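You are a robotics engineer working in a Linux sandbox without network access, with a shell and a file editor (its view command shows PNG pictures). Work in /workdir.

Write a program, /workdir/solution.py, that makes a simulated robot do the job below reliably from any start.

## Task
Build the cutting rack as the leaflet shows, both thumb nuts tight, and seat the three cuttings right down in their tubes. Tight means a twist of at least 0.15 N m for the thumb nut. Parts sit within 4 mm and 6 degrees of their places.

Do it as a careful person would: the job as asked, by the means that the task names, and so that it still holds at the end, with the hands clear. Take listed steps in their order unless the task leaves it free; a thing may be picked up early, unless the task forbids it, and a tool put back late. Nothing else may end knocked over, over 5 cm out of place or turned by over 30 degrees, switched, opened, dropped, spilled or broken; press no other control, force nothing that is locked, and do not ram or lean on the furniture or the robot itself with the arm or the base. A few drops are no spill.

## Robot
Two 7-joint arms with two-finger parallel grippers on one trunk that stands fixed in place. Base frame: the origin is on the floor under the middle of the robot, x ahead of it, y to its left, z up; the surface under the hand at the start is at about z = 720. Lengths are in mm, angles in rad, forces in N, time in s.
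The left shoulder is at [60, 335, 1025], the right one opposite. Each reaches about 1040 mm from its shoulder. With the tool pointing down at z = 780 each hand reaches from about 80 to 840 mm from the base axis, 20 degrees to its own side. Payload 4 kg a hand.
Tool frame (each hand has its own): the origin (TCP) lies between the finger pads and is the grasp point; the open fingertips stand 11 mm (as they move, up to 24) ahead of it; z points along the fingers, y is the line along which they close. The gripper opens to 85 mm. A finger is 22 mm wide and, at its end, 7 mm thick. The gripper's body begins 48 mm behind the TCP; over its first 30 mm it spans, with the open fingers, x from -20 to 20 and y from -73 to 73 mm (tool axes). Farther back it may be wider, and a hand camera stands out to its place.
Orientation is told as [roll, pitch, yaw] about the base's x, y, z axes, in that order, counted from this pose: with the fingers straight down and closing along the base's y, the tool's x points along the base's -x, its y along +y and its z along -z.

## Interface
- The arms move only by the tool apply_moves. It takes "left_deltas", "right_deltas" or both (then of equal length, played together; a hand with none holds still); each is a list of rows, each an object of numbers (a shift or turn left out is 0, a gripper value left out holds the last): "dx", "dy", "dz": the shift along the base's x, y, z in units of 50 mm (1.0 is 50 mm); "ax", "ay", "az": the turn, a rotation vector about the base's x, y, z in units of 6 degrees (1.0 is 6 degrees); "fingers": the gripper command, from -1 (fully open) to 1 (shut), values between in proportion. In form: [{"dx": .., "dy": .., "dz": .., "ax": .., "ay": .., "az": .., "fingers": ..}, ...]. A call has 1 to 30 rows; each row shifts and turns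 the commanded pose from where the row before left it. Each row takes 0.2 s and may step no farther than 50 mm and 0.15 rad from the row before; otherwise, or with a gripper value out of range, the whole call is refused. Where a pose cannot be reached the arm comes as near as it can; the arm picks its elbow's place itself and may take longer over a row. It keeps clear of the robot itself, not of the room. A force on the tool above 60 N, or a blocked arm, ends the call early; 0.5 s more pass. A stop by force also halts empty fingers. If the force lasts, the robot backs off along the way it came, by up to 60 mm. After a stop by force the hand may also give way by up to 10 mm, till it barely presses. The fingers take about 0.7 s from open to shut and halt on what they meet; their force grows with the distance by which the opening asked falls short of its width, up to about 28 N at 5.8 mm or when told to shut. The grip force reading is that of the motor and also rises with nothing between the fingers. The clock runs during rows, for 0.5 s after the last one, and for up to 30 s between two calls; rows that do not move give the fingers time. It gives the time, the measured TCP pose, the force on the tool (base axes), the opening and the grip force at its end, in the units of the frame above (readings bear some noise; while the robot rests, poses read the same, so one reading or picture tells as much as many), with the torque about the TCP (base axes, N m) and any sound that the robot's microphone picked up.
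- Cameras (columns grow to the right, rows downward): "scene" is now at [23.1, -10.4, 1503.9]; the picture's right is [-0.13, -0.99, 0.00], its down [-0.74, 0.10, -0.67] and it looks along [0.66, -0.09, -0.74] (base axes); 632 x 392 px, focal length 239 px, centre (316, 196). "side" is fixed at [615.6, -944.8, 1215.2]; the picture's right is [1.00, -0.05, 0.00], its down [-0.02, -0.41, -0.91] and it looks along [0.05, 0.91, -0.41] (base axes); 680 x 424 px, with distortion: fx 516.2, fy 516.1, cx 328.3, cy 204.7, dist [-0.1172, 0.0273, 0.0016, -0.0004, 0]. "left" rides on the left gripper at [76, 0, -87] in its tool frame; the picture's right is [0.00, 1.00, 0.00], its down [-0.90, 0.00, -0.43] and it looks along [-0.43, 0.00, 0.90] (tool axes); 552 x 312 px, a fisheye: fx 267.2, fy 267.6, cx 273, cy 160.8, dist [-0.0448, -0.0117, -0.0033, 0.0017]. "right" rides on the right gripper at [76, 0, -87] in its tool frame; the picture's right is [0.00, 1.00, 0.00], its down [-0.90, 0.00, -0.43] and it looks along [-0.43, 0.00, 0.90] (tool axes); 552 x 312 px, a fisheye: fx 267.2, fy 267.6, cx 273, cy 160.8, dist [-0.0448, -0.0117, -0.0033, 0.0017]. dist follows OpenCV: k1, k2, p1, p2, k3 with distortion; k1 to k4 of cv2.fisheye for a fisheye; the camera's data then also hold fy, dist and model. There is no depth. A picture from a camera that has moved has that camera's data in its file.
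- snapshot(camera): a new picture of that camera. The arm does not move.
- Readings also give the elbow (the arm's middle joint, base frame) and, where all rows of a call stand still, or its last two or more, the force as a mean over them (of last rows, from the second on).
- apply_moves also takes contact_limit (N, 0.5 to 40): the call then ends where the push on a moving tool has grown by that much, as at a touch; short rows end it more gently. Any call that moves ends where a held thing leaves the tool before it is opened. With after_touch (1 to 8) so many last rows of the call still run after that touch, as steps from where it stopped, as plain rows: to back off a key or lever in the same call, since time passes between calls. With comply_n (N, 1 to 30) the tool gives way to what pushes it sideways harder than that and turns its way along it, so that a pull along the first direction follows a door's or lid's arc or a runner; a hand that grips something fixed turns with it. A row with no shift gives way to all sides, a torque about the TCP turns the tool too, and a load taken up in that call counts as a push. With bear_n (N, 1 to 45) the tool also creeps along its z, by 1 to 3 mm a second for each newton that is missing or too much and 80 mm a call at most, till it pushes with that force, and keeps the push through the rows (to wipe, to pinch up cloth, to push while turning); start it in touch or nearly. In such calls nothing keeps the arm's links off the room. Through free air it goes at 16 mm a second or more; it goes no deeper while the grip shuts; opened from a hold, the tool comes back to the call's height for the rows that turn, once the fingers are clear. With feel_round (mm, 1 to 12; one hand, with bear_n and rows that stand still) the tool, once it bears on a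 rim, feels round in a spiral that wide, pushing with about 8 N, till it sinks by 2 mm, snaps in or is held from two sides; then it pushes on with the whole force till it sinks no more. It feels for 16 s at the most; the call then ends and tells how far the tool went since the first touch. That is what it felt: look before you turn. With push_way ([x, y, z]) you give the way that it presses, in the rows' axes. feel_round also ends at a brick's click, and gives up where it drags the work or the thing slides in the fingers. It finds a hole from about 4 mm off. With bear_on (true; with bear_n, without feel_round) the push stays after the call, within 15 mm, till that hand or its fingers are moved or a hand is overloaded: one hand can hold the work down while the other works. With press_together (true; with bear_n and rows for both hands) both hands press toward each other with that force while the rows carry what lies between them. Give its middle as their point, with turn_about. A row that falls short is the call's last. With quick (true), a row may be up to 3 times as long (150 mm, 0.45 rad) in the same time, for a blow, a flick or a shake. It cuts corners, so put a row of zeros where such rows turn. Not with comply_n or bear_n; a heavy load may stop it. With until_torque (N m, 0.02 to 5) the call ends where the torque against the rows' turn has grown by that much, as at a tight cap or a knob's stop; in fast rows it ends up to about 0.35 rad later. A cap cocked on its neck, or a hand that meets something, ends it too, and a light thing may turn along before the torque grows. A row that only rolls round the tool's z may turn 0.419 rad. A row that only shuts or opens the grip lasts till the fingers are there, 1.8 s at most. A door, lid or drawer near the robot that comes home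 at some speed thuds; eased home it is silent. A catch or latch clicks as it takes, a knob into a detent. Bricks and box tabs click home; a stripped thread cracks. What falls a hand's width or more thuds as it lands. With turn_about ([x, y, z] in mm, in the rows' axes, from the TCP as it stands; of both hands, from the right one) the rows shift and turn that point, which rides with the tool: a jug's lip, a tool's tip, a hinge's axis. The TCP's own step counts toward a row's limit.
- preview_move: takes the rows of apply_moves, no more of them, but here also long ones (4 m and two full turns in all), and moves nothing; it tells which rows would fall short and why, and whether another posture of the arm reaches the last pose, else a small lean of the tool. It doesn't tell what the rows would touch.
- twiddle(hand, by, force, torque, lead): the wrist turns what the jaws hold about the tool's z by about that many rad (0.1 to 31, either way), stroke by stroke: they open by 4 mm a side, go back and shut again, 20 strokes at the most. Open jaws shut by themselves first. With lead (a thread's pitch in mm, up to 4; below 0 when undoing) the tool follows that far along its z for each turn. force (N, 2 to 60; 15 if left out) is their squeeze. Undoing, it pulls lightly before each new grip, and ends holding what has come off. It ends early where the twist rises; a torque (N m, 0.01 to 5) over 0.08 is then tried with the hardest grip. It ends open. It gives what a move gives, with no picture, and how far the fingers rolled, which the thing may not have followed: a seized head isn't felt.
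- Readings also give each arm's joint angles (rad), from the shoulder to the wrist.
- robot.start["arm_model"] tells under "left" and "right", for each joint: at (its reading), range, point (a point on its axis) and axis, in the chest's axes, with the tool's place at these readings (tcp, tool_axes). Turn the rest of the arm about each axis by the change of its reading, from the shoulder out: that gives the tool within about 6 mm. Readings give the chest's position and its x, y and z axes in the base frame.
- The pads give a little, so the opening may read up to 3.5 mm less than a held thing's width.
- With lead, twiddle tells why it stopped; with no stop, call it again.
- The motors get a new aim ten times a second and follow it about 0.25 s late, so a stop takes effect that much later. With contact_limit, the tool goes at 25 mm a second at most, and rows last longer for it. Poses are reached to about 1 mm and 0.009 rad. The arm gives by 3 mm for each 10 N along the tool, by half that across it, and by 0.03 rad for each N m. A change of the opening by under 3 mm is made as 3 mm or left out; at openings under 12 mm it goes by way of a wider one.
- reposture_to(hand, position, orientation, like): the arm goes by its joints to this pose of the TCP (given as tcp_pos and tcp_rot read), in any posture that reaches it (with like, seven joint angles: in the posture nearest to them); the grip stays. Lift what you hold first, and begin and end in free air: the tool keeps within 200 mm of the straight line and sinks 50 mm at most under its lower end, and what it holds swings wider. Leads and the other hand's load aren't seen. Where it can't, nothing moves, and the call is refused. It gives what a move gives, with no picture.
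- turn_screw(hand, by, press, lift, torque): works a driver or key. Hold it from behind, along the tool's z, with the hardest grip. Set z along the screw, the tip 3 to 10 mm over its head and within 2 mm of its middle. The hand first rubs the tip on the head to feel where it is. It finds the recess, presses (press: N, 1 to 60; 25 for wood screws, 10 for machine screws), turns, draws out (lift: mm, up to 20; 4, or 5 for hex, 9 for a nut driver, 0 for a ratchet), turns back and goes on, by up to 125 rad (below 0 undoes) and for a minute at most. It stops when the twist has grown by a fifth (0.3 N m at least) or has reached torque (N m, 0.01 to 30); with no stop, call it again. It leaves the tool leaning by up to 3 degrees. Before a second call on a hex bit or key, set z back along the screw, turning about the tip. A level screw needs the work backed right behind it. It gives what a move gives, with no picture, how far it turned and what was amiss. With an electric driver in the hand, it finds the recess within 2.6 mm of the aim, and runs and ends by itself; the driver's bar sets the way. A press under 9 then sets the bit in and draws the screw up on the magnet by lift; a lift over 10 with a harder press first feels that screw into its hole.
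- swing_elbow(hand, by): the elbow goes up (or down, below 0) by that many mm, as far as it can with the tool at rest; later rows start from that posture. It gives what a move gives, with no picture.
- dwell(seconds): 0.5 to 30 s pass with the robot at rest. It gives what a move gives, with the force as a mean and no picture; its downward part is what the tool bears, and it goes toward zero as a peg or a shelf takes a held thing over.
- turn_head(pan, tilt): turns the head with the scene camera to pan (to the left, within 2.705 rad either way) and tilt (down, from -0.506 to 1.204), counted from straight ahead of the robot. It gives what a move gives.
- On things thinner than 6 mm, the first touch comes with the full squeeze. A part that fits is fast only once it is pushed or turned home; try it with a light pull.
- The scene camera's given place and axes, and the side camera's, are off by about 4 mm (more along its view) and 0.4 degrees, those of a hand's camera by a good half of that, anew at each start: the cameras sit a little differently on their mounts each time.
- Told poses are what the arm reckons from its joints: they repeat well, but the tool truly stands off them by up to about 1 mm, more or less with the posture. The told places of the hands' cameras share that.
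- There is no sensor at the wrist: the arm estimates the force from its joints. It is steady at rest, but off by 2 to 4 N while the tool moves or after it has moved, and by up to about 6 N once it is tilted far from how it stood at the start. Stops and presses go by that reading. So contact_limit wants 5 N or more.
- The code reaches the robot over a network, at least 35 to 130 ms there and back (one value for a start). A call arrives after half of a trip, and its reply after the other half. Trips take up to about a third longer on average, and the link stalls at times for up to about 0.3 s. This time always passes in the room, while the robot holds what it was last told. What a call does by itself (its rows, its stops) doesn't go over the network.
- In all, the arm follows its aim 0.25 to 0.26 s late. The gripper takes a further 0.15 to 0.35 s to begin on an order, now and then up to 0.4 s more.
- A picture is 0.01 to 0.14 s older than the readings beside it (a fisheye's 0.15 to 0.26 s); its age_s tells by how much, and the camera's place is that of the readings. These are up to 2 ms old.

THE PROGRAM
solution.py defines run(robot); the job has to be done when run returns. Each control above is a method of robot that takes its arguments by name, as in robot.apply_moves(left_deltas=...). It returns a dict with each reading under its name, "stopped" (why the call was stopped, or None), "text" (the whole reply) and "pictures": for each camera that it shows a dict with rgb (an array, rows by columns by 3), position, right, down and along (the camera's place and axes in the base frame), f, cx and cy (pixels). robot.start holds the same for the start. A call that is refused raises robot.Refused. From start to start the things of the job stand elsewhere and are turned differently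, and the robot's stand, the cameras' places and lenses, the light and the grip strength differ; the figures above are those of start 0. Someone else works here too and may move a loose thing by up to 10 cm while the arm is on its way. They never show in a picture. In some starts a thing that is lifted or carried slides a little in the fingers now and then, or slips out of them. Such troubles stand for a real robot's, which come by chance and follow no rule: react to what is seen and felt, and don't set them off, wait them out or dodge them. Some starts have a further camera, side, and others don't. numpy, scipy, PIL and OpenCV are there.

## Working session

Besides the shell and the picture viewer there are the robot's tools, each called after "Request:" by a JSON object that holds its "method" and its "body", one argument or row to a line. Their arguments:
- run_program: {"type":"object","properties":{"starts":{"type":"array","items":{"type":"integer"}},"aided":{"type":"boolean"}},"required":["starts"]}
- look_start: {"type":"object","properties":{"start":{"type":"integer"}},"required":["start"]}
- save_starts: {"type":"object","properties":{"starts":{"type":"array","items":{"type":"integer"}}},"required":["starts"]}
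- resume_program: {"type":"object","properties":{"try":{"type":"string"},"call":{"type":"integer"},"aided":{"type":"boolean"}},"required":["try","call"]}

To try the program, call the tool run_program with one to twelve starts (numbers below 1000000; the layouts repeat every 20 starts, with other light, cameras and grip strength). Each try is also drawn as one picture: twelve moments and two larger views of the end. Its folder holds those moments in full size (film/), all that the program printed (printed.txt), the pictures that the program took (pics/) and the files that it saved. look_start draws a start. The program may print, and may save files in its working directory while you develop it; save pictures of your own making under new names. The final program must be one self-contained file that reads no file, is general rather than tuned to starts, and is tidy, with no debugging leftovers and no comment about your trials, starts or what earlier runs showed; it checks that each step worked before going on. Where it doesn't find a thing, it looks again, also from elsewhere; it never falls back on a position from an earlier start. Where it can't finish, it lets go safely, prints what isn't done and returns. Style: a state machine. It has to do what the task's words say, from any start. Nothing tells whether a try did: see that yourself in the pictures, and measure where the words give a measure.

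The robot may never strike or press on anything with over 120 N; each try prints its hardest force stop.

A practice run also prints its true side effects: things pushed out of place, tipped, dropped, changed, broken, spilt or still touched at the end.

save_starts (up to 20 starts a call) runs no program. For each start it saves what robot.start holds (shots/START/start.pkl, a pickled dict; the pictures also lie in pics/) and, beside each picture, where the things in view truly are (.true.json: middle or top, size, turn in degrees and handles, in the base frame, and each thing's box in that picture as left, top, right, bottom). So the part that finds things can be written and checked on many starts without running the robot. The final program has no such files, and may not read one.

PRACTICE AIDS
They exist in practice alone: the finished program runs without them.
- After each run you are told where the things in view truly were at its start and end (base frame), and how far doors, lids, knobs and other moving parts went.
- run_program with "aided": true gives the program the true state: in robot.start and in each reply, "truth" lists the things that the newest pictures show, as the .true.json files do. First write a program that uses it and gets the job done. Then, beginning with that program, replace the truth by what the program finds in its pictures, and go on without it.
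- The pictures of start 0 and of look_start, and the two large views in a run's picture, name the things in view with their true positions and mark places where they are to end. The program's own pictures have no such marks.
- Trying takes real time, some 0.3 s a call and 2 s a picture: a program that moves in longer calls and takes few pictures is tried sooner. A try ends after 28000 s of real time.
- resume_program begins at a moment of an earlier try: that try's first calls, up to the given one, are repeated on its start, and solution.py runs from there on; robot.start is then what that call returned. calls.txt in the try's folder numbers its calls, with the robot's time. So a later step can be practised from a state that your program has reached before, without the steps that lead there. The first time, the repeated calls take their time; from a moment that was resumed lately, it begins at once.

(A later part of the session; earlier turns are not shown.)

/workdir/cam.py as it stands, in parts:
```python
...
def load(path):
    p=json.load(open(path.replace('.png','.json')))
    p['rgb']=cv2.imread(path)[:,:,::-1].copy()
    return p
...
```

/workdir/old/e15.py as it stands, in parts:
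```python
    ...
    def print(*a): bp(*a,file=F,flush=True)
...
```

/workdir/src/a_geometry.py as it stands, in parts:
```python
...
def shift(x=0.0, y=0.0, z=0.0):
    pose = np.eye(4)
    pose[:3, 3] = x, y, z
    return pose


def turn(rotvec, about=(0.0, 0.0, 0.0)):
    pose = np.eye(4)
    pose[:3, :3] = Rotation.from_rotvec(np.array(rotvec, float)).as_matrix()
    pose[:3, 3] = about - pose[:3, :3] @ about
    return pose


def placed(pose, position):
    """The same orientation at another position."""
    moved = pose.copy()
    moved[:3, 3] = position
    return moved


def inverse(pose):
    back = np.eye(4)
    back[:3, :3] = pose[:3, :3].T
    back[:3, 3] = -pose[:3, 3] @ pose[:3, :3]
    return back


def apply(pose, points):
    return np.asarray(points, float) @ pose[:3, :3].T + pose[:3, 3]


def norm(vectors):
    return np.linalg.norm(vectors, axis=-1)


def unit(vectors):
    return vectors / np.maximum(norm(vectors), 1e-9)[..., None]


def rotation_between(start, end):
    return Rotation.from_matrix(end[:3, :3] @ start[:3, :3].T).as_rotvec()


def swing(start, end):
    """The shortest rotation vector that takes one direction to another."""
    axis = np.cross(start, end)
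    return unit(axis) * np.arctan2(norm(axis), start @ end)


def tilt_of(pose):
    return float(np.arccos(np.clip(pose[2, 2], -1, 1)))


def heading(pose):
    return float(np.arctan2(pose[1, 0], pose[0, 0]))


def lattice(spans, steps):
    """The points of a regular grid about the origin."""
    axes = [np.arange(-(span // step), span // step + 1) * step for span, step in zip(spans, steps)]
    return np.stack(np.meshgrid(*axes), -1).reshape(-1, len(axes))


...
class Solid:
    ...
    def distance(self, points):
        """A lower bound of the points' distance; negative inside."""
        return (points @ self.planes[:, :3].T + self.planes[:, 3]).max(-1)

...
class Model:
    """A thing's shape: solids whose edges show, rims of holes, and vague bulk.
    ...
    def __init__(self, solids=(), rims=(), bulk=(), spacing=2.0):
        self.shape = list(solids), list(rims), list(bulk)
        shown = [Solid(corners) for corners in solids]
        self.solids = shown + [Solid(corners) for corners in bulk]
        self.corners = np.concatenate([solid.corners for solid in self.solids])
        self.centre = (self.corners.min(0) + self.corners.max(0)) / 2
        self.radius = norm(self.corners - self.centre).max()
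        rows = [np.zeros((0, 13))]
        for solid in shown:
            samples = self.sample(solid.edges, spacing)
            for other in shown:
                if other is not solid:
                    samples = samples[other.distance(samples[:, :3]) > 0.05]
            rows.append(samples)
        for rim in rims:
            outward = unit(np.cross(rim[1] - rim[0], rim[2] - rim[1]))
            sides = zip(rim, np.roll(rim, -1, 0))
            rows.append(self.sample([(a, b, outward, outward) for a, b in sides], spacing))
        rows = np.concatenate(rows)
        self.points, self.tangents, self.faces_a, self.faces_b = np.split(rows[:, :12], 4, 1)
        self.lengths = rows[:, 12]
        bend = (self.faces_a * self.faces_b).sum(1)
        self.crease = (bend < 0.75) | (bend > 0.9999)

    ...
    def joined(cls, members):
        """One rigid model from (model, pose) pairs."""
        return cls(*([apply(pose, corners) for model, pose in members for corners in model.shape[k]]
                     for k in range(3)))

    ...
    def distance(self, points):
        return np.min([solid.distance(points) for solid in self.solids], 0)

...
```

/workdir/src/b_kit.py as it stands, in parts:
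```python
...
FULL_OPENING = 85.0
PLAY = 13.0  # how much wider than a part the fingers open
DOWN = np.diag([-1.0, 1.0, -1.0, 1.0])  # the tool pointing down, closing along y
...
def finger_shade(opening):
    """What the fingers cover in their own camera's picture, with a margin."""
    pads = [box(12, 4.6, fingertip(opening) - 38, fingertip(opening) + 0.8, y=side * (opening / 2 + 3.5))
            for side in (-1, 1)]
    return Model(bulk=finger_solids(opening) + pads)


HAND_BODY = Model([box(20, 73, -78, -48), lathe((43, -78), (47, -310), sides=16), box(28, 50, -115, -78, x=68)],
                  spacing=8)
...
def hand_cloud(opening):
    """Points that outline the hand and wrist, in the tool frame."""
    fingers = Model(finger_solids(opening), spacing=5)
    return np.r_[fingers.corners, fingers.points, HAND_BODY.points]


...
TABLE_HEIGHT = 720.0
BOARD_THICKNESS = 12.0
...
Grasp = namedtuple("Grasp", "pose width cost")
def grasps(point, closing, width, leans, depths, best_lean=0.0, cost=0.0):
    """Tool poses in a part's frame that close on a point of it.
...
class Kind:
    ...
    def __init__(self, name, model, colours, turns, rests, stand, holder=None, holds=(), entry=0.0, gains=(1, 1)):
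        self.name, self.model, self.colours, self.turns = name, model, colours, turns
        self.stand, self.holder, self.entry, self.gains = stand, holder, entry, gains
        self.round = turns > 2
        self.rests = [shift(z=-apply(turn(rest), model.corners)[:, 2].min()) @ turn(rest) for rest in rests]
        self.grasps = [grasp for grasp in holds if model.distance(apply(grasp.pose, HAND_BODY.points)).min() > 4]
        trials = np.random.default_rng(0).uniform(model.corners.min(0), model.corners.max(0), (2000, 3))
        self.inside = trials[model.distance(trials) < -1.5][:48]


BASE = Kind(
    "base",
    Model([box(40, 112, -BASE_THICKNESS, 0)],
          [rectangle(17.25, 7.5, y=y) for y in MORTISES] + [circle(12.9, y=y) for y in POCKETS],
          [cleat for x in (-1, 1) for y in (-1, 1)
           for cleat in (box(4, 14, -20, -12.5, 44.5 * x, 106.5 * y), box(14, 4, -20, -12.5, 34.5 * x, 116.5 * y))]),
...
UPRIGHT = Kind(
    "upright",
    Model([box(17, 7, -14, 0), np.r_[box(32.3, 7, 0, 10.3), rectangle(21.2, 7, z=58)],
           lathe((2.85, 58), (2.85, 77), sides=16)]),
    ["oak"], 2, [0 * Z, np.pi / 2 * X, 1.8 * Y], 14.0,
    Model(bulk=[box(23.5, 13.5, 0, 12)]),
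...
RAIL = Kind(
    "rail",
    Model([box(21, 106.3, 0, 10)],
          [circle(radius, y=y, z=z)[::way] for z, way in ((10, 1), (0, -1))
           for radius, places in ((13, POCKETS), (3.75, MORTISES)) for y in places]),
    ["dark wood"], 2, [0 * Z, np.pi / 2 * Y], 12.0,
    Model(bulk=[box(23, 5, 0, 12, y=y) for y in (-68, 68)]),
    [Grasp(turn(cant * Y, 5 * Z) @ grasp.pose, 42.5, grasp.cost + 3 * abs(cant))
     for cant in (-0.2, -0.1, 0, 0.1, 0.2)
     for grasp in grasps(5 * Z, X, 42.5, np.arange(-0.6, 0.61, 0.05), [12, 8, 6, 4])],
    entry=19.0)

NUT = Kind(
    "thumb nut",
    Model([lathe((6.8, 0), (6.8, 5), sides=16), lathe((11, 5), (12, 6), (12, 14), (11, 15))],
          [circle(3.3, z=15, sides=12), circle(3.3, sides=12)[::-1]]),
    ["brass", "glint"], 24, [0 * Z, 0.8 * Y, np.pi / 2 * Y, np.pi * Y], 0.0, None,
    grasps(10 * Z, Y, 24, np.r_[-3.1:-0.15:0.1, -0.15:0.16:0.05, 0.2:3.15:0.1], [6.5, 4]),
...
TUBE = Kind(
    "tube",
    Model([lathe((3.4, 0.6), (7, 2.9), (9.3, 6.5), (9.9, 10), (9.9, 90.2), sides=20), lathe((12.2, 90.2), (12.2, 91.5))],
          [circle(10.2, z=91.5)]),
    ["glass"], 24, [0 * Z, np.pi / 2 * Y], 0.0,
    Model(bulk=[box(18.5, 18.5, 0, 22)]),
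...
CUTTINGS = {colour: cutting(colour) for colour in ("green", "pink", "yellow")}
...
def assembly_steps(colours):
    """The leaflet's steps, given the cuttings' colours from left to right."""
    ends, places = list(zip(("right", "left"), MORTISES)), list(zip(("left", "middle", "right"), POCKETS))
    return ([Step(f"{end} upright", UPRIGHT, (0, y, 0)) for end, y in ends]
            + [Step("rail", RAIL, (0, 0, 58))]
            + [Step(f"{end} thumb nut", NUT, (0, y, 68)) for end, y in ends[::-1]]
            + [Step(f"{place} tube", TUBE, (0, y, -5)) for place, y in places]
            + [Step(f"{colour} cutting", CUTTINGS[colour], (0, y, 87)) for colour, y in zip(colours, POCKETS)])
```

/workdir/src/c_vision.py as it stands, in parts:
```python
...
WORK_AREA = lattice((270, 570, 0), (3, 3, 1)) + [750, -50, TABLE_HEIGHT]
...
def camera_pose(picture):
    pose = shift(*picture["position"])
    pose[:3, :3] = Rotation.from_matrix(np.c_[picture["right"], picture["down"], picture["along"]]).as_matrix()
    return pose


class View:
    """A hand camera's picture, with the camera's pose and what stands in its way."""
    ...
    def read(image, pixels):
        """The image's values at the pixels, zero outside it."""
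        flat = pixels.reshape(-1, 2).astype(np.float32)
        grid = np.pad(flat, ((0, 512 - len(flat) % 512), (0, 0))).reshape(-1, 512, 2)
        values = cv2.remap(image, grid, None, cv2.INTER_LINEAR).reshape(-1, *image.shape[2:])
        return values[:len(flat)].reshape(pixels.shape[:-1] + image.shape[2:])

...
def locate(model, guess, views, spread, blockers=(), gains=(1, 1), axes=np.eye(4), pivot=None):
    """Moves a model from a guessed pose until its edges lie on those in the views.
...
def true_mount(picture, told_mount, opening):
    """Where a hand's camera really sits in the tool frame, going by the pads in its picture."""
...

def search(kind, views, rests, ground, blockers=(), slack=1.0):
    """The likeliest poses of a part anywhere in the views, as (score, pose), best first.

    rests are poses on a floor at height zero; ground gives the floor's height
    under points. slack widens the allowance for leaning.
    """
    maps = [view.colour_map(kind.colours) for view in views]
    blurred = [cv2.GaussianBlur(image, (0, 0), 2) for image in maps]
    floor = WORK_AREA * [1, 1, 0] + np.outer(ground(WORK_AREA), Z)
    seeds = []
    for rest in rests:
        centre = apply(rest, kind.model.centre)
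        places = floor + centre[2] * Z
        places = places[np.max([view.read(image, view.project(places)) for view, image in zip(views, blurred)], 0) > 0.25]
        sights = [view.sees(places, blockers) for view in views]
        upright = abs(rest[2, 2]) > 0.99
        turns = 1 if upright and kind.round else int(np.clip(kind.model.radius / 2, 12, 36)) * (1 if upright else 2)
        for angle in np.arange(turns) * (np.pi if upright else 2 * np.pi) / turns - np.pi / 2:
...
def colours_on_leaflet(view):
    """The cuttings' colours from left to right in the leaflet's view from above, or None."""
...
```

```bash
cd /workdir && cp -r src /workdir/old/src_v0 && python3 - <<'EOF'
import re
p='src/c_vision.py'; s=open(p).read()
s=s.replace('''def search(kind, views, rests, ground, blockers=(), slack=1.0):
    """The likeliest poses of a part anywhere in the views, as (score, pose), best first.

    rests are poses on a floor at height zero; ground gives the floor's height
    under points. slack widens the allowance for leaning.
    """''','''def search(kind, views, rests, floor, blockers=(), slack=1.0):
    """The likeliest poses of a part over any of the floor's points, as (score, pose), best first.

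    rests are poses on a floor at height zero; slack widens the allowance for leaning.
    """''')
s=s.replace('''    floor = WORK_AREA * [1, 1, 0] + np.outer(ground(WORK_AREA), Z)
''','')
open(p,'w').write(s)
p='src/a_geometry.py'; s=open(p).read()
s=s.replace('''        self.centre = (self.corners.min(0) + self.corners.max(0)) / 2
''','''        self.low, self.high = self.corners.min(0), self.corners.max(0)
        self.centre = (self.low + self.high) / 2
''')
s=s.replace('''def lattice(spans''','''def nearest_angle(angle, reference):
    """The angle, give or take full turns, that lies nearest to the reference."""
    return reference + (angle - reference + np.pi) % (2 * np.pi) - np.pi


def lattice(spans''')
open(p,'w').write(s)
p='src/b_kit.py'; s=open(p).read()
s=s.replace("uniform(model.corners.min(0), model.corners.max(0), (2000, 3))","uniform(model.low, model.high, (2000, 3))")
s=s.replace("PLAY = 13.0  # how much wider than a part the fingers open","PLAYS = (28, 20, 14, 9)  # how much wider than a part the fingers open, as room allows")
open(p,'w').write(s)
EOF
cat > src/d_hands.py <<'EOF'


# --------------------------------------------------------------------- hands

WRIST = 309.5  # from the TCP back to the middle of the wrist
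REACH = 733.0  # from the shoulder to the middle of the wrist
PARKING = {"left": ([430, 380, 1000], [-0.4, 0.4, -0.6, 1.5, 0.25, 1.35, 2.5]),
           "right": ([430, -380, 1000], [-0.8, 0.55, -1.15, 1.7, 0.5, 1.3, 2.6])}


class Setback(Exception):
    """A check has failed."""


def tool_pose(position, lean, yaw):
    """The tool pointing down, turned about the vertical, then leaned by a rotation vector."""
    return shift(*position) @ turn(lean) @ turn(yaw * Z) @ DOWN


def yaw_of(tool):
    return np.arctan2(-tool[..., 1, 0] - tool[..., 0, 1], tool[..., 1, 1] - tool[..., 0, 0])


def rows_through(poses, stride):
    """The rows of apply_moves that lead from the first pose through the others."""
    rows = []
    for start, end in zip(poses, poses[1:]):
        step, spin = (end - start)[:3, 3], rotation_between(start, end)
        count = int(max(norm(step) / stride, norm(spin) / 0.145)) + 1
        values = np.r_[step / 50, spin / np.radians(6)] / count
        rows += [dict(zip(("dx", "dy", "dz", "ax", "ay", "az"), map(float, values))) for _ in range(count)]
    return rows


class Hand:
    """One arm with its gripper and its camera."""

    def __init__(self, robot, name):
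        self.robot, self.name = robot, name
        self.side = 1 if name == "left" else -1
        self.middle_yaw = 2.6 * self.side  # here the last joint is in the middle of its range
        self.shoulder = np.array([60, 330 * self.side, 0]) + robot.start["chest position"]
        self.ruled_out = []
        self.take_readings(robot.start)
        self.aim = self.pose
        self.told_mount = inverse(self.pose) @ camera_pose(robot.start["pictures"][name])
        self.mount, self.mount_support = self.told_mount, 0.0

    def take_readings(self, reply):
        self.pose = shift(*reply[self.name + "_tcp_pos"])
        self.pose[:3, :3] = Rotation.from_euler("xyz", reply[self.name + "_tcp_rot"]).as_matrix() @ DOWN[:3, :3]
        self.opening = reply[self.name + "_gripper_width"]
        self.holding = self.opening > 8 and reply[self.name + "_grip_force"] > 12
        self.last_joint = reply[self.name + "_joint angles"][6]

    def call(self, control, **arguments):
        """Uses a control of the robot and keeps track of the pose that the arm aims at."""
        try:
            reply = getattr(self.robot, control)(**arguments)
        except self.robot.Refused as refusal:
            raise Setback(f"the robot refused {control}: {refusal}")
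        self.take_readings(reply)
        astray = norm((self.aim - self.pose)[:3, 3]) > 2 or norm(rotation_between(self.aim, self.pose)) > 0.02
        if astray or reply["stopped"] or control != "apply_moves":
            self.aim = self.pose
        return reply

    def play(self, rows, **options):
        return self.call("apply_moves", **{self.name + "_deltas": rows}, **options)

    def follow(self, poses, stride=40.0, **options):
        """Moves through the poses; tells why it stopped early, if it did."""
        rows, was_holding = rows_through([self.aim, *poses], stride) + [{}], self.holding
        while rows:
            batch, rows = rows[:30], rows[30:]
            self.aim = self.after(batch)
            stopped = self.play(batch, **options)["stopped"]
            if was_holding and not self.holding:
                raise Setback("the part slipped out of the fingers")
            if stopped:
                return stopped
        return None

    def after(self, rows):
        pose = self.aim
        for row in filter(None, rows):
            values = np.array(list(row.values()))
            pose = shift(*values[:3] * 50) @ turn(values[3:] * np.radians(6), pose[:3, 3]) @ pose
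        return pose

    def move(self, poses, stride=40.0):
        """Moves through free air."""
        stopped = self.follow(poses, stride)
        if stopped:
            raise Setback(stopped)
        if norm((self.pose - poses[-1])[:3, 3]) > 6 or norm(rotation_between(self.pose, poses[-1])) > 0.06:
            self.ruled_out.append(poses[-1])
            raise Setback("the arm fell short")

    def creep(self, pose, force=7):
        """Moves slowly toward a pose until the tool touches something."""
        self.follow([pose], 4.0, contact_limit=force)

    def feel_down(self, radius):
        """Presses down lightly and circles until the held part sinks in."""
        self.play([{}, {}], bear_n=8, feel_round=radius, push_way=[0, 0, -1])
        self.aim = self.pose
        if not self.holding:
            raise Setback("the part slipped out of the fingers")

    def set_fingers(self, opening):
        if abs(opening - self.opening) > 2:
            self.play([{"fingers": float(np.clip(1 - 2 * opening / FULL_OPENING, -1, 1))}])

    def park(self):
        position, joints = PARKING[self.name]
        self.call("reposture_to", hand=self.name, position=position, orientation=[0, 0, 0], like=joints)

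    def look(self):
        picture = self.robot.snapshot(camera=self.name)["pictures"][self.name]
        if self.mount_support < 0.8 and self.opening > FULL_OPENING - 2:
            mount, support = true_mount(picture, self.told_mount, self.opening)
            if support > max(self.mount_support, 0.5):
                self.mount, self.mount_support = mount, support
        return View(picture, self.pose @ self.mount, [(finger_shade(round(self.opening)), self.pose)])

    def glide(self, goal, stride=25.0):
        """Poses from the aim to the goal, turning the way that keeps the last joint in its range."""
        ends = [np.r_[pose[:3, 3], swing(-Z, pose[:3, 2]), nearest_angle(yaw_of(pose), near)]
                for pose, near in ((self.aim, self.middle_yaw - self.side * self.last_joint), (goal, self.middle_yaw))]
        change = ends[1] - ends[0]
        count = int(max(norm(change[:3]) / stride, (norm(change[3:6]) + abs(change[6])) / (stride / 175))) + 1
        return [tool_pose(values[:3], values[3:6], values[6]) for values in np.linspace(*ends, count + 1)]

    def within_reach(self, pose):
        """The pose, drawn level toward the shoulder if the arm is too short for it."""
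        arm = pose[:3, 3] - WRIST * pose[:3, 2] - self.shoulder
        excess = norm(arm[:2]) - np.sqrt(max((REACH + 1) ** 2 - arm[2] ** 2, 0))
        return shift(*-max(excess, 0) * unit(arm[:2])) @ pose

    def reaches(self, goal):
        """Asks the robot whether the arm gets there; a pose that it misses is ruled out."""
        poses = [self.within_reach(pose) for pose in self.glide(goal, stride=100)]
        rows = [row for pair in zip(poses, poses[1:]) for row in self.long_row(*pair)]
        reached = "every row is in reach" in self.robot.preview_move(**{self.name + "_deltas": rows})["text"]
        if not reached:
            self.ruled_out.append(goal)
        return reached

    @staticmethod
    def long_row(start, end):
        values = np.r_[(end - start)[:3, 3] / 50, rotation_between(start, end) / np.radians(6)]
        return [dict(zip(("dx", "dy", "dz", "ax", "ay", "az"), map(float, values)))]

    def strain(self, tools):
        """How awkward each tool pose is for the arm and its camera; infinite where it is out of the question."""
        position, forward = tools[..., :3, 3], tools[..., :3, 2]
        stretch = norm(position - WRIST * forward - self.shoulder)
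        outward = unit((position - self.shoulder) * [1, 1, 0])
        ahead, aside = (forward * outward).sum(-1), np.cross(outward, forward)[..., 2]
        twist = np.abs(nearest_angle(yaw_of(tools) - self.middle_yaw, 0))
        sight = tools[..., 2, :3] @ unit(15 * Z - self.told_mount[:3, 3])
        cost = (np.maximum(stretch - 690, 0) / 100 + 3 * np.minimum(ahead, 0) ** 2 + aside ** 2
                + 0.05 * twist ** 2 + (1 + sight))
        possible = (stretch < REACH) & (stretch > 300) & (ahead > -0.6) & (forward[..., 2] < 0.3) & (twist < 2.7)
        for pose in self.ruled_out:
            possible &= (norm(position - pose[:3, 3]) > 40) | ((tools[..., :3, :3] * pose[:3, :3]).sum((-1, -2)) < 2.94)
        return np.where(possible, cost, np.inf)
EOF
cat > src/e_planning.py <<'EOF'


# ------------------------------------------------------------------ planning

STANDOFF = 45.0  # how far back along the tool the hand stops to look
TRAVEL_MARGIN = 12.0

Plan = namedtuple("Plan", "cost hand grasp pick place")


def clearance(points, obstacles):
    """How near the points come to the table or to one of the (model, pose) pairs, up to 20 mm."""
    least = min(20.0, points[:, 2].min() - TABLE_HEIGHT)
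    for model, pose in obstacles:
        local = apply(inverse(pose), points)
        local = local[((local > model.low - 20) & (local < model.high + 20)).all(1)]
        if len(local):
            least = min(least, model.distance(local).min())
    return least


def room_at(tool, width, play, obstacles):
    """The hand's clearance while it comes to a part open and rises with it shut."""
    opened = apply(tool, hand_cloud(round(min(width + play, FULL_OPENING))))
    shut = apply(tool, hand_cloud(round(width)))
    swept = [opened - back * tool[:3, 2] for back in (0, STANDOFF / 2, STANDOFF)] + [shut + 20 * Z, shut + 45 * Z]
    return clearance(np.concatenate(swept), obstacles)


def roomy_opening(tool, width, obstacles):
    """The widest opening that keeps the fingers as clear as they can be."""
    rooms = [room_at(tool, width, play, obstacles) for play in PLAYS]
    return min(FULL_OPENING, width + next(play for play, room in zip(PLAYS, rooms) if room >= min(5, rooms[-1])))


def stances(hand, kind, pose, holds):
    """Tool poses for each grasp and each like turn of a part, and the strain of each."""
    alike = np.array([pose @ turn(2 * np.pi * k / kind.turns * Z) for k in range(kind.turns)])
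    tools = alike @ np.array([grasp.pose for grasp in holds])[:, None]
    strain = np.maximum(hand.strain(tools), hand.strain(shift(z=kind.entry + 5) @ tools))
    lowest = (tools[..., 2, :3] @ HAND_BODY.corners.T).min(-1) + tools[..., 2, 3]
    return tools, np.where(lowest > TABLE_HEIGHT + BOARD_THICKNESS, strain, np.inf)


def best_stance(tools, strains, width, obstacles):
    """The least costly of some tool poses that has room, as (cost, pose)."""
    best = np.inf, None
    for k in np.argsort(strains)[:12]:
        if strains[k] >= best[0]:
            break
        room = room_at(tools[k], width, PLAYS[-1], obstacles)
        cost = strains[k] + 0.3 * max(3 - room, 0)
        if room > 0.5 and cost < best[0]:
            best = cost, tools[k]
    return best


def plan_transfer(hands, kind, start, goal, obstacles):
    """The best hand and grasp to take a part from one pose to another, or None."""
    options = []
    for hand in hands:
        ends = [stances(hand, kind, pose, kind.grasps) for pose in (start, goal)]
        for k, grasp in enumerate(kind.grasps):
            bound = grasp.cost + sum(strains[k].min() for _, strains in ends)
            options.append((bound, hand, grasp, [(tools[k], strains[k]) for tools, strains in ends]))
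    best = Plan(np.inf, None, None, None, None)
    for bound, hand, grasp, ends in sorted(options, key=lambda option: option[0])[:400]:
        if bound >= best.cost:
            break
        pick_cost, pick = best_stance(*ends[0], grasp.width, obstacles)
        if pick is not None:
            place_cost, place = best_stance(*ends[1], grasp.width, obstacles)
            if grasp.cost + pick_cost + place_cost < best.cost:
                best = Plan(grasp.cost + pick_cost + place_cost, hand, grasp, pick, place)
    return best if best.hand else None


def route(hand, goal, load, obstacles):
    """Poses from the hand's aim to the goal that rise over whatever is in the way.

    load holds points of what is carried, in the tool frame.
    """
    cloud = np.r_[hand_cloud(round(hand.opening)), load]

    def raised(pose, lift):
        return hand.within_reach(shift(z=lift) @ pose)

    def least_lift(pose):
        return next((lift for lift in range(0, 240, 6)
                     if clearance(apply(raised(pose, lift), cloud), obstacles) > TRAVEL_MARGIN), 240)

    poses = hand.glide(goal)
    lifts = ndimage.maximum_filter1d([least_lift(pose) for pose in poses], 3)
    lifts = np.minimum(np.maximum.accumulate(lifts), np.maximum.accumulate(lifts[::-1])[::-1])
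    return [raised(pose, lift) for pose, lift in zip(poses, lifts)] + [raised(goal, 0)]
EOF
cat > /tmp/tp.py <<'EOF'
import sys; sys.path.insert(0,'/workdir')
from dv import *
import time
class R: start=pickle.load(open('/workdir/shots/0/start.pkl','rb'))
hands=[Hand(R,n) for n in('left','right')]
B=shift(718,-75,752)
parts=[(UPRIGHT,shift(703,160,746)),(UPRIGHT,shift(703,235,746)),(RAIL,shift(848,-75,744)),(NUT,shift(608,160,732)),(NUT,shift(608,235,732))]+[(TUBE,shift(698,y,732)) for y in(-290,-359,-428)]+[(CUTTINGS[c],shift(613,y,779)) for c,y in(('green',-364),('pink',-433),('yellow',-295))]
fixed=[(BASE.model,B),(BASE.holder,shift(718,-75,732))]+[(k.holder,placed(p,[*p[:2,3],732])) for k,p in parts if k.holder]
steps=assembly_steps(['green','pink','yellow']); steps[3],steps[4]=steps[4],steps[3]
def desc(T,h): return f"{np.round(T[:3,3])} lean {np.round(T[:3,2],2)} yaw {nearest_angle(yaw_of(T),h.middle_yaw):.2f} reach {norm(T[:3,3]-WRIST*T[:3,2]-h.shoulder):.0f}"
if __name__=='__main__':
  for i,s in enumerate(steps):
    k,p=parts[i]; obs=fixed+[(kk.model,pp) for j,(kk,pp) in enumerate(parts) if j!=i]; t=time.time()
    goal=B@shift(*s.seat)@shift(z=6*(k is NUT))
    pl=plan_transfer(hands,k,p,goal,obs)
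    print(s.name,round(time.time()-t,2),len(k.grasps),pl and (round(pl.cost,2),pl.hand.name,round(pl.grasp.cost,2),pl.grasp.width))
    if pl:
        for T in(pl.pick,pl.place): print('    ',desc(T,pl.hand),'room',round(room_at(T,pl.grasp.width,9,obs),1),'open',roomy_opening(T,pl.grasp.width,obs))
    parts[i]=(k,B@shift(*s.seat))
EOF
python3 /tmp/tp.py
```

```text
right upright 0.02 182 (np.float64(0.17), 'right', np.float64(0.0), 14)
     [696. 160. 795.] lean [ 0.56  0.   -0.83] yaw -3.14 reach 674 room 18.8 open 42
     [ 711. -165.  801.] lean [ 0.56  0.   -0.83] yaw -3.14 reach 505 room 20.0 open 42
left upright 0.01 182 (np.float64(0.1), 'left', np.float64(0.0), 14)
     [697. 235. 795.] lean [ 0.48 -0.   -0.88] yaw 3.14 reach 500 room 20.0 open 42
     [712.  15. 801.] lean [ 0.48 -0.   -0.88] yaw 3.14 reach 596 room 20.0 open 42
rail 0.02 1000 None
right thumb nut 0.54 268 (np.float64(0.22), 'right', np.float64(0.02), 24)
     [605. 158. 759.] lean [ 0.17  0.1  -0.98] yaw -2.62 reach 673 room 3.0 open 52
     [ 715. -167.  853.] lean [ 0.17  0.1  -0.98] yaw -2.62 reach 630 room 9.0 open 52
left thumb nut 0.59 268 (np.float64(0.23), 'left', np.float64(0.02), 24)
     [605. 236. 759.] lean [ 0.19 -0.05 -0.98] yaw 2.88 reach 493 room 3.0 open 52
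     [715.  17. 853.] lean [ 0.17 -0.1  -0.98] yaw 2.62 reach 678 room 9.0 open 52
left tube 0.02 198 (np.float64(0.05), 'right', np.float64(0.02), 24)
     [ 691. -292.  833.] lean [ 0.46  0.12 -0.88] yaw -2.88 reach 494 room 15.8 open 52
     [711. -33. 848.] lean [ 0.42  0.24 -0.88] yaw -2.62 reach 576 room 3.9 open 38
middle tube 0.02 198 (np.float64(0.06), 'right', np.float64(0.02), 24)
     [ 690. -359.  833.] lean [ 0.48  0.   -0.88] yaw -3.14 reach 489 room 20.0 open 52
     [711. -79. 848.] lean [ 0.42  0.24 -0.88] yaw -2.62 reach 560 room 3.9 open 44
right tube 0.03 198 (np.float64(0.07), 'right', np.float64(0.02), 24)
     [ 690. -428.  833.] lean [ 0.48  0.   -0.88] yaw -3.14 reach 498 room 20.0 open 52
     [ 711. -125.  848.] lean [ 0.42  0.24 -0.88] yaw -2.62 reach 547 room 3.2 open 33
green cutting 0.25 10 (np.float64(1.14), 'right', 0.01, 25)
     [ 596. -368.  794.] lean [ 0.96  0.26 -0.12] yaw -2.88 reach 330 room 1.8 open 53
     [701. -33. 854.] lean [ 0.96  0.26 -0.12] yaw -2.88 reach 429 room 4.9 open 39
pink cutting 0.18 10 (np.float64(1.13), 'right', 0.01, 25)
     [ 598. -424.  795.] lean [ 0.85 -0.49 -0.17] yaw -3.67 reach 331 room 1.8 open 53
     [702. -79. 855.] lean [ 0.95  0.26 -0.17] yaw -2.88 reach 404 room 4.9 open 39
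yellow cutting 0.24 10 (np.float64(1.14), 'right', 0.01, 25)
     [ 596. -291.  794.] lean [ 0.96 -0.26 -0.12] yaw -3.40 reach 330 room 1.8 open 53
     [ 701. -125.  854.] lean [ 0.96  0.26 -0.12] yaw -2.88 reach 390 room 4.9 open 39
```

```bash
cd /workdir && cat > /tmp/tp2.py <<'EOF'
exec(open('/tmp/tp.py').read().split("if __name__")[0])
k,p=parts[2]; obs=fixed+[(kk.model,pp) for j,(kk,pp) in enumerate(parts) if j!=2]
h=hands[1]
tools,st=stances(h,k,p,k.grasps)
s=norm(tools[...,:3,3]-WRIST*tools[...,:3,2]-h.shoulder)
print(s.min(), np.isfinite(st).sum())
for i in np.argsort(s.ravel())[:60:4]:
    T=tools.reshape(-1,4,4)[i]; print(desc(T,h),st.ravel()[i],room_at(T,42.5,9,obs))
EOF
python3 /tmp/tp2.py; grep -h "rail" runs/017_start7/log.txt
```

```text
737.3238840343255 0
[845. -84. 764.] lean [ 0.17  0.52 -0.84] yaw -4.66 reach 737 inf 4.417808286002469
[845. -84. 764.] lean [ 0.17  0.48 -0.86] yaw -1.52 reach 737 inf 4.70608063842667
[845. -85. 763.] lean [ 0.16  0.56 -0.81] yaw -4.65 reach 738 inf 4.144598054738253
[845. -83. 762.] lean [ 0.17  0.52 -0.84] yaw -4.66 reach 738 inf 2.746746704281236
[845. -83. 763.] lean [ 0.17  0.48 -0.86] yaw -1.52 reach 738 inf 2.985901962016669
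[845. -83. 765.] lean [ 0.18  0.43 -0.88] yaw -4.67 reach 738 inf 5.008694581259533
[845. -84. 762.] lean [ 0.16  0.56 -0.81] yaw -4.65 reach 738 inf 2.5268303513881847
[846. -82. 761.] lean [ 0.17  0.52 -0.84] yaw -4.66 reach 738 inf 1.075685122560003
[846. -82. 761.] lean [ 0.17  0.48 -0.86] yaw -4.66 reach 738 inf 1.2657232856065548
[845. -82. 763.] lean [ 0.18  0.43 -0.88] yaw -1.52 reach 739 inf 3.243698360999815
[846. -83. 760.] lean [ 0.16  0.56 -0.81] yaw -4.65 reach 739 inf 0.9090626480382298
[846. -81. 761.] lean [ 0.18  0.43 -0.88] yaw -4.67 reach 739 inf 1.4787021407402108
[846. -80. 757.] lean [ 0.17  0.52 -0.84] yaw -4.66 reach 739 inf -2.266438040882349
[846. -80. 758.] lean [ 0.17  0.48 -0.86] yaw -1.52 reach 739 inf -2.174634067213674
[845. -82. 765.] lean [ 0.18  0.39 -0.9 ] yaw -4.67 reach 739 inf 5.324893737242064
66 rail far w 55.0 ([848.0, -75.0, 749.0], [20.4, 23.6, -101.7], -90.0, 0) 
67 rail near w 55.0 ([848.0, -75.0, 749.0], [20.2, 25.3, -63.0], -90.0, 0) 
69 rail at w 55.0 ([848.0, -75.0, 749.0], [5.4, 24.1, -14.3], -90.0, 0) 
71 rail grip w 43.2 ([847.0, -75.0, 749.0], [4.3, 24.5, -15.2], -90.0, 0) 
73 rail lift w 0.0 ([851.0, -78.0, 749.0], [10.1, 21.8, -118.6], -92.0, 0) 
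74 rail far w 54.7 ([851.0, -78.0, 749.0], [19.9, 24.7, -102.9], -92.0, 0) 
75 rail near w 54.7 ([851.0, -78.0, 749.0], [20.4, 24.8, -61.3], -92.0, 0) 
78 rail at w 54.7 ([851.0, -78.0, 749.0], [5.5, 24.0, -15.2], -92.0, 0) 
79 rail grip w 43.2 ([851.0, -78.0, 749.0], [5.2, 23.9, -15.4], -91.0, 0) 
83 rail lift w 43.2 ([849.0, -78.0, 853.0], [5.4, 24.3, -15.6], -91.0, 1) 
87 rail hover w 43.2 ([718.0, -75.0, 838.0], [5.5, 24.6, -15.8], -91.0, 0) 
90 rail touch w 43.2 ([718.0, -75.0, 815.0], [4.7, 24.2, -15.4], -91.0, 0) stopped in row 9 (right hand): the force on the tool changed by as muc
92 rail done w 55.7 ([718.0, -75.0, 815.0], [20.2, 23.9, -63.5], -90.0, 0) 
```

```bash
cd /workdir && python3 - <<'EOF'
p='src/b_kit.py'; s=open(p).read()
old=s[s.index("    [Grasp(turn(cant * Y, 5 * Z)"):s.index("    entry=19.0)")]
new='''    [Grasp(turn(cant * Y, 5 * Z) @ grasp.pose, 42.5, grasp.cost + 100 * cant ** 4)
     for cant in (-0.3, -0.22, -0.11, 0, 0.11, 0.22, 0.3) for y in (-23, 0, 23)
     for grasp in grasps(5 * Z + y * Y, X, 42.5, np.arange(-0.6, 0.61, 0.1), [9, 7, 5, 3.5], cost=abs(y) / 200)],
'''
s=s.replace(old,new)
s=s.replace("for end, y in ends[::-1]]","for end, y in ends]")
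open(p,'w').write(s)
EOF
sed -i 's/; steps\[3\],steps\[4\]=steps\[4\],steps\[3\]//' /tmp/tp.py; time python3 /tmp/tp.py | sed -n 7,15p
```

```text
rail 0.21 2184 (np.float64(1.85), 'right', np.float64(1.03), 42.5)
     [ 845. -105.  764.] lean [ 0.2   0.39 -0.9 ] yaw -1.53 reach 730 room 3.8 open 70.5
     [ 715. -105.  830.] lean [ 0.2   0.39 -0.9 ] yaw -1.53 reach 607 room 20.0 open 70.5
right thumb nut 0.49 268 (np.float64(0.22), 'right', np.float64(0.02), 24)
     [605. 158. 759.] lean [ 0.17  0.1  -0.98] yaw -2.62 reach 673 room 3.0 open 52
     [ 715. -167.  853.] lean [ 0.17  0.1  -0.98] yaw -2.62 reach 630 room 9.0 open 52
left thumb nut 0.59 268 (np.float64(0.23), 'left', np.float64(0.02), 24)
     [605. 236. 759.] lean [ 0.19 -0.05 -0.98] yaw 2.88 reach 493 room 3.0 open 52
     [715.  17. 853.] lean [ 0.17 -0.1  -0.98] yaw 2.62 reach 678 room 9.0 open 52
real	0m3.170s
user	0m3.301s
sys	0m0.072s
```

```bash
cd /workdir && cat > src/f_scene.py <<'EOF'


# --------------------------------------------------------------------- scene

LEAST_SCORE = 0.3


class Part:
    def __init__(self, kind):
        self.kind = kind
        self.pose = None  # None while its whereabouts are unknown


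class Scene:
    """What is known to be on the table."""

    def __init__(self):
        self.base = None
        self.fixtures = []
        self.parts = [Part(kind) for kind, count in SUPPLY.items() for _ in range(count)]
        self.refuted = []  # poses that a closer look did not bear out

    def missing(self, kind=None):
        return [part for part in self.parts if part.pose is None and kind in (None, part.kind)]

    def obstacles(self, without=None):
        return self.fixtures + [(part.kind.model, part.pose) for part in self.parts
                                if part.pose is not None and part is not without]

    def board_points(self, margin=0.0):
        model, pose = self.fixtures[0]
        points = WORK_AREA + BOARD_THICKNESS * Z
        return points[model.distance(apply(inverse(pose), points) * [1, 1, 0] - Z) < margin]

    def resting_places(self):
        """Points on the table round the board, on the board, on the base and on the rail."""
        places = [self.board_points(130) - BOARD_THICKNESS * Z]
        for model, pose in self.fixtures[:2] + [item for item in self.obstacles() if item[0] is RAIL.model]:
            top = WORK_AREA * [1, 1, 0] + apply(pose, model.corners)[:, 2].max() * Z
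            places.append(top[model.distance(apply(inverse(pose), top - 2 * Z)) < 0])
        places = np.concatenate(places)
        covered = [model.distance(apply(inverse(pose), places + 4 * Z)) < 0 for model, pose in self.fixtures[:2]]
        return places[~np.any(covered, 0)]

    def free_spot(self, without):
        """The place on the board that is farthest from everything and still near the robot."""
        points = self.board_points(-0.5)[::7]
        points = points[norm(points[:, :2] - self.base[:2, 3]) < 230]
        room = np.min([model.distance(apply(inverse(pose), points + 5 * Z))
                       for model, pose in self.obstacles(without)[1:]], 0)
        to_edge = 0.75 * (points[:, 0] - points[:, 0].min()) + 20
        return points[np.argmax(np.minimum(room, to_edge) - 0.1 * points[:, 0])]

    def find_base(self, views):
        found = search(BASE, views, [shift(z=BASE.stand)], WORK_AREA + BOARD_THICKNESS * Z)
        if found and found[0][0] > 0.5:
            pose = found[0][1]
            self.base = placed(turn(nearest_angle(2 * heading(pose), 0) / 2 * Z), pose[:3, 3])
            self.fixtures = [(BASE.holder, self.base @ shift(z=-BASE.stand)), (BASE.model, self.base)]

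    def find_parts(self, views, fallen):
        """Looks for the missing parts standing on the board and, if they may have fallen, in any rest."""
        for kind in filter(self.missing, SUPPLY):
            blockers = self.obstacles()
            found = search(kind, views, [shift(z=kind.stand)], self.board_points(), blockers)
            if fallen:
                found += search(kind, views, kind.rests, self.resting_places(), blockers, slack=3)
            for score, pose in sorted(found, key=lambda find: -find[0]):
                body = apply(pose, kind.inside)
                doubted = any(norm(body.mean(0) - apply(other, kind.inside).mean(0)) < 5 for other in self.refuted)
                if score > LEAST_SCORE and self.missing(kind) and not doubted and clearance(body, self.obstacles()[2:][len(self.fixtures) - 2:]) > -1:
                    self.missing(kind)[0].pose = pose
                    self.note_holder(kind, pose)

    def note_holder(self, kind, pose):
        foot = placed(self.base if kind.round else turn(heading(pose) * Z), pose[:3, 3] - kind.stand * Z)
        standing = tilt_of(pose) < 0.2 and abs(foot[2, 3] - self.fixtures[0][1][2, 3]) < 4
        if kind.holder and standing and all(norm((foot - other)[:3, 3]) > 25 for _, other in self.fixtures):
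            self.fixtures.append((kind.holder, foot))
EOF
cat > src/g_job.py <<'EOF'


# ------------------------------------------------------------------- the job

# Viewpoints: the TCP's place from the base, and the tool's forward lean.
SURVEYS = ([(-130, y, 210, 0.6) for y in (-250, 0, 250)],
           [(-40, y, 190, 0.5) for y in (-330, -110, 110, 300)],
           [(-190, y, 140, 0.9) for y in (-330, -110, 110, 300)])
LEAFLET_VIEWPOINTS = [(130, -40, 170, 1.35), (170, -90, 160, 1.3), (60, 0, 170, 1.5), (150, 90, 170, 1.35)]
INSPECTION_VIEWPOINTS = [(-105, -35, 130, 1.35), (-95, 45, 150, 1.25)]

NEARBY = (3, 3, 1.5, 0.04, 0.04, 0.05)  # spreads for locate
SEATED = (1.5, 1.5, 2, 0.03, 0.03, 0.03)
IN_HAND = (2.5, 0.5, 2, 0.015, 0.09, 0.015)
FIXED = (2, 2, 1.2, 0.003, 0.003, 0.005)
TRIES_PER_STEP = 8


def misfit(kind, pose, goal):
    """How far a part is from a goal pose: sideways, upward and in angle."""
    offset = apply(pose, kind.model.centre) - apply(goal, kind.model.centre)
    twist = 0 if kind.round else nearest_angle(2 * (heading(pose) - heading(goal)), 0) / 2
    return norm(offset[:2]), offset[2], np.hypot(norm(swing(pose[:3, 2], goal[:3, 2])), twist)


def sits_at(kind, pose, goal):
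    sideways, upward, angle = misfit(kind, pose, goal)
    return sideways < kind.float and abs(upward) < 3 and angle < 0.1


def tool_for(kind, held, tool, goal):
    """The tool pose nearest to the given one that brings the held part to its goal."""
    pose = tool @ held
    spin = turn(swing(pose[:3, 2], goal[:3, 2]))
    if not kind.round:
        left_over = inverse(goal) @ spin @ pose
        spin = turn(-nearest_angle(2 * heading(left_over), 0) / 2 * goal[:3, 2]) @ spin
    return placed(spin @ pose, goal[:3, 3]) @ inverse(held)


class Job:
    """The state machine. Each state is a method that returns the next state."""

    def __init__(self, robot):
        self.hands = [Hand(robot, "right"), Hand(robot, "left")]
        self.hand = None  # the hand at work; the other one is parked
        self.scene = Scene()
        self.steps = []
        self.seated = {}  # step: its part
        self.tight = set()
        self.setbacks = Counter()
        self.surveys = 0
        self.step = self.part = self.plan = self.held = self.goal = self.source = None

    def run(self):
        state = self.get_ready
        while state:
            try:
                state = state()
            except Setback as setback:
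                state = self.recover(setback)

    # ---- helpers

    def use(self, hand):
        if self.hand not in (None, hand):
            self.park()
        self.hand = hand

    def park(self):
        self.travel(tool_pose(PARKING[self.hand.name][0], -0.3 * Y, self.hand.middle_yaw))

    def travel(self, goal):
        carrying = self.hand.holding and self.held is not None
        load = self.part.kind.model.cloud(self.held) if carrying else np.zeros((0, 3))
        self.hand.move(route(self.hand, goal, load, self.scene.obstacles(self.part if carrying else None)))

    def look_from(self, viewpoint):
        anchor = self.scene.base if self.scene.base is not None else shift(*WORK_AREA.mean(0) + [-30, 0, 30])
        position = apply(anchor, viewpoint[:3])
        self.use(self.hands[int(position[1] > 60)])
        self.hand.set_fingers(FULL_OPENING)
        self.travel(tool_pose(position, -viewpoint[3] * Y, np.pi))
        return self.hand.look()

    def back_off(self):
        self.hand.move([self.hand.within_reach(self.hand.aim @ shift(z=-STANDOFF))], 20)

    def let_go(self):
        width = self.plan.grasp.width
        self.hand.set_fingers(roomy_opening(self.hand.pose, width, self.scene.obstacles(self.part)))
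        self.held = None
        self.back_off()

    def seat_of(self, step, base):
        """Where a step's part goes; a nut that is not yet tight stands higher."""
        return base @ shift(*step.seat) @ shift(z=NUT_TRAVEL * (step.kind is NUT and step not in self.tight))

    def sight_part(self, part, guess, views, spread, **options):
        """Locates a part near a guessed pose; None if it isn't there."""
        kind = part.kind
        pose, support = locate(kind.model, guess, views, spread, self.scene.obstacles(part), kind.gains, **options)
        return pose if support > kind.least_support else None

    def sight_held(self, view):
        tool = self.hand.pose
        return self.sight_part(self.part, tool @ self.held, [view], IN_HAND, axes=tool, pivot=apply(tool, 15 * Z))

    def sight_base(self, views, blockers=()):
        """The base's pose as the views show it, going by all the wooden parts of the rack."""
        wood = [(step.kind.model, shift(*step.seat)) for step in self.seated if step.kind in (UPRIGHT, RAIL)]
        others = [(part.kind.model, part.pose) for step, part in self.seated.items() if step.kind not in (UPRIGHT, RAIL)]
        rack = Model.joined([(BASE.model, np.eye(4)), *wood])
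        pose, support = locate(rack, self.scene.base, views, FIXED, [*others, *blockers], pivot=self.scene.base[:3, 3])
        return pose if support > BASE.least_support else None

    # ---- states

    def get_ready(self):
        for hand in self.hands:
            hand.look()
            hand.park()
        return self.survey

    def survey(self):
        """Looks over the table for whatever is missing, from other places each time."""
        for _ in SURVEYS:
            viewpoints = SURVEYS[self.surveys % len(SURVEYS)]
            views = [self.look_from(point) for point in viewpoints[::-1 if self.hand is not self.hands[0] else 1]]
            if self.scene.base is None:
                self.scene.find_base(views)
            if self.scene.base is not None:
                self.scene.find_parts(views, fallen=bool(self.steps or self.surveys))
            if not self.scene.missing():
                break
            self.surveys += 1
        if self.scene.base is None:
            raise Setback("the rack's base is not in sight")
        return self.choose if self.steps else self.read_leaflet

    def read_leaflet(self):
        for viewpoint in LEAFLET_VIEWPOINTS:
            colours = colours_on_leaflet(self.look_from(viewpoint))
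            if colours:
                self.steps = assembly_steps(colours)
                return self.choose
        raise Setback("the leaflet can't be read")

    def choose(self):
        """Takes up the first open step, with the nearest part for it."""
        self.step = next((step for step in self.steps if step not in self.seated), None)
        loose_nut = next((step for step in self.seated if step.kind is NUT and step not in self.tight), None)
        if loose_nut:
            self.step, self.part = loose_nut, self.seated[loose_nut]
            return self.fasten
        if self.step is None:
            return self.inspect
        seat = self.seat_of(self.step, self.scene.base)
        spare = [part for part in self.scene.parts
                 if part.kind is self.step.kind and part.pose is not None and part not in self.seated.values()]
        if not spare:
            self.part = None
            raise Setback("no part for it is in sight")
        self.part = min(spare, key=lambda part: norm((part.pose - seat)[:3, 3]))
        return self.plan_move

    def plan_move(self):
        """Plans to take the part to its seat or, failing that, to lay it down in a handier pose."""
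        kind, obstacles = self.part.kind, self.scene.obstacles(self.part)
        seat = self.seat_of(self.step, self.scene.base)
        for _ in range(8):
            self.goal, self.plan = seat, plan_transfer(self.hands, kind, self.part.pose, seat, obstacles)
            for rest in kind.rests if self.plan is None else ():
                facing = turn((np.pi - np.arctan2(rest[1, 2], rest[0, 2])) * Z * (tilt_of(rest) > 0.1)) @ rest
                self.goal = shift(*self.scene.free_spot(self.part) - apply(facing, kind.model.centre) * [1, 1, 0]) @ facing
                if plan_transfer(self.hands, kind, self.goal, seat, obstacles):
                    self.plan = plan_transfer(self.hands, kind, self.part.pose, self.goal, obstacles)
                if self.plan:
                    break
            if self.plan is None:
                break
            if self.plan.hand.reaches(self.plan.pick) and self.plan.hand.reaches(self.plan.place):
                self.direct = self.goal is seat
                return self.approach
        raise Setback("there is no way to take hold of the part")

    def approach(self):
        """Stops short of the part and looks whether it is still where it was."""
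        self.use(self.plan.hand)
        part, plan = self.part, self.plan
        self.hand.set_fingers(roomy_opening(plan.pick, plan.grasp.width, self.scene.obstacles(part)))
        self.travel(plan.pick @ shift(z=-STANDOFF))
        expected, part.pose = part.pose, self.sight_part(part, part.pose, [self.hand.look()], NEARBY)
        if part.pose is None:
            self.scene.refuted.append(expected)
            raise Setback("the part is not where it was seen")
        sideways, upward, angle = misfit(part.kind, part.pose, expected)
        if np.hypot(sideways, upward) > 4 or angle > 0.12:
            self.setbacks[self.step] += 0.25
            return self.plan_move if self.setbacks[self.step] < TRIES_PER_STEP else self.give_up
        self.held = inverse(plan.pick) @ expected
        return self.pick

    def pick(self):
        hand, part, plan = self.hand, self.part, self.plan
        tool = placed(plan.pick, plan.pick[:3, 3] + apply(part.pose, self.grip_point()) - apply(plan.pick @ self.held, self.grip_point()))
        hand.move([hand.within_reach(tool @ shift(z=-STANDOFF + 10))])
        for _ in range(2):
            hand.creep(tool)
            if norm((hand.pose - tool)[:3, 3]) < 2:
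                break
        else:
            raise Setback("something is in the way of the fingers")
        hand.set_fingers(0)
        if not hand.holding or abs(hand.opening - plan.grasp.width) > 4:
            raise Setback(f"the fingers shut at {hand.opening} mm")
        self.source, self.held = part.pose, inverse(hand.pose) @ part.pose
        self.held[1, 3] = (inverse(plan.grasp.pose))[1, 3]
        self.scene.refuted.clear()
        return self.align if self.direct else self.lay_down
EOF
```

```text
(no output)
```

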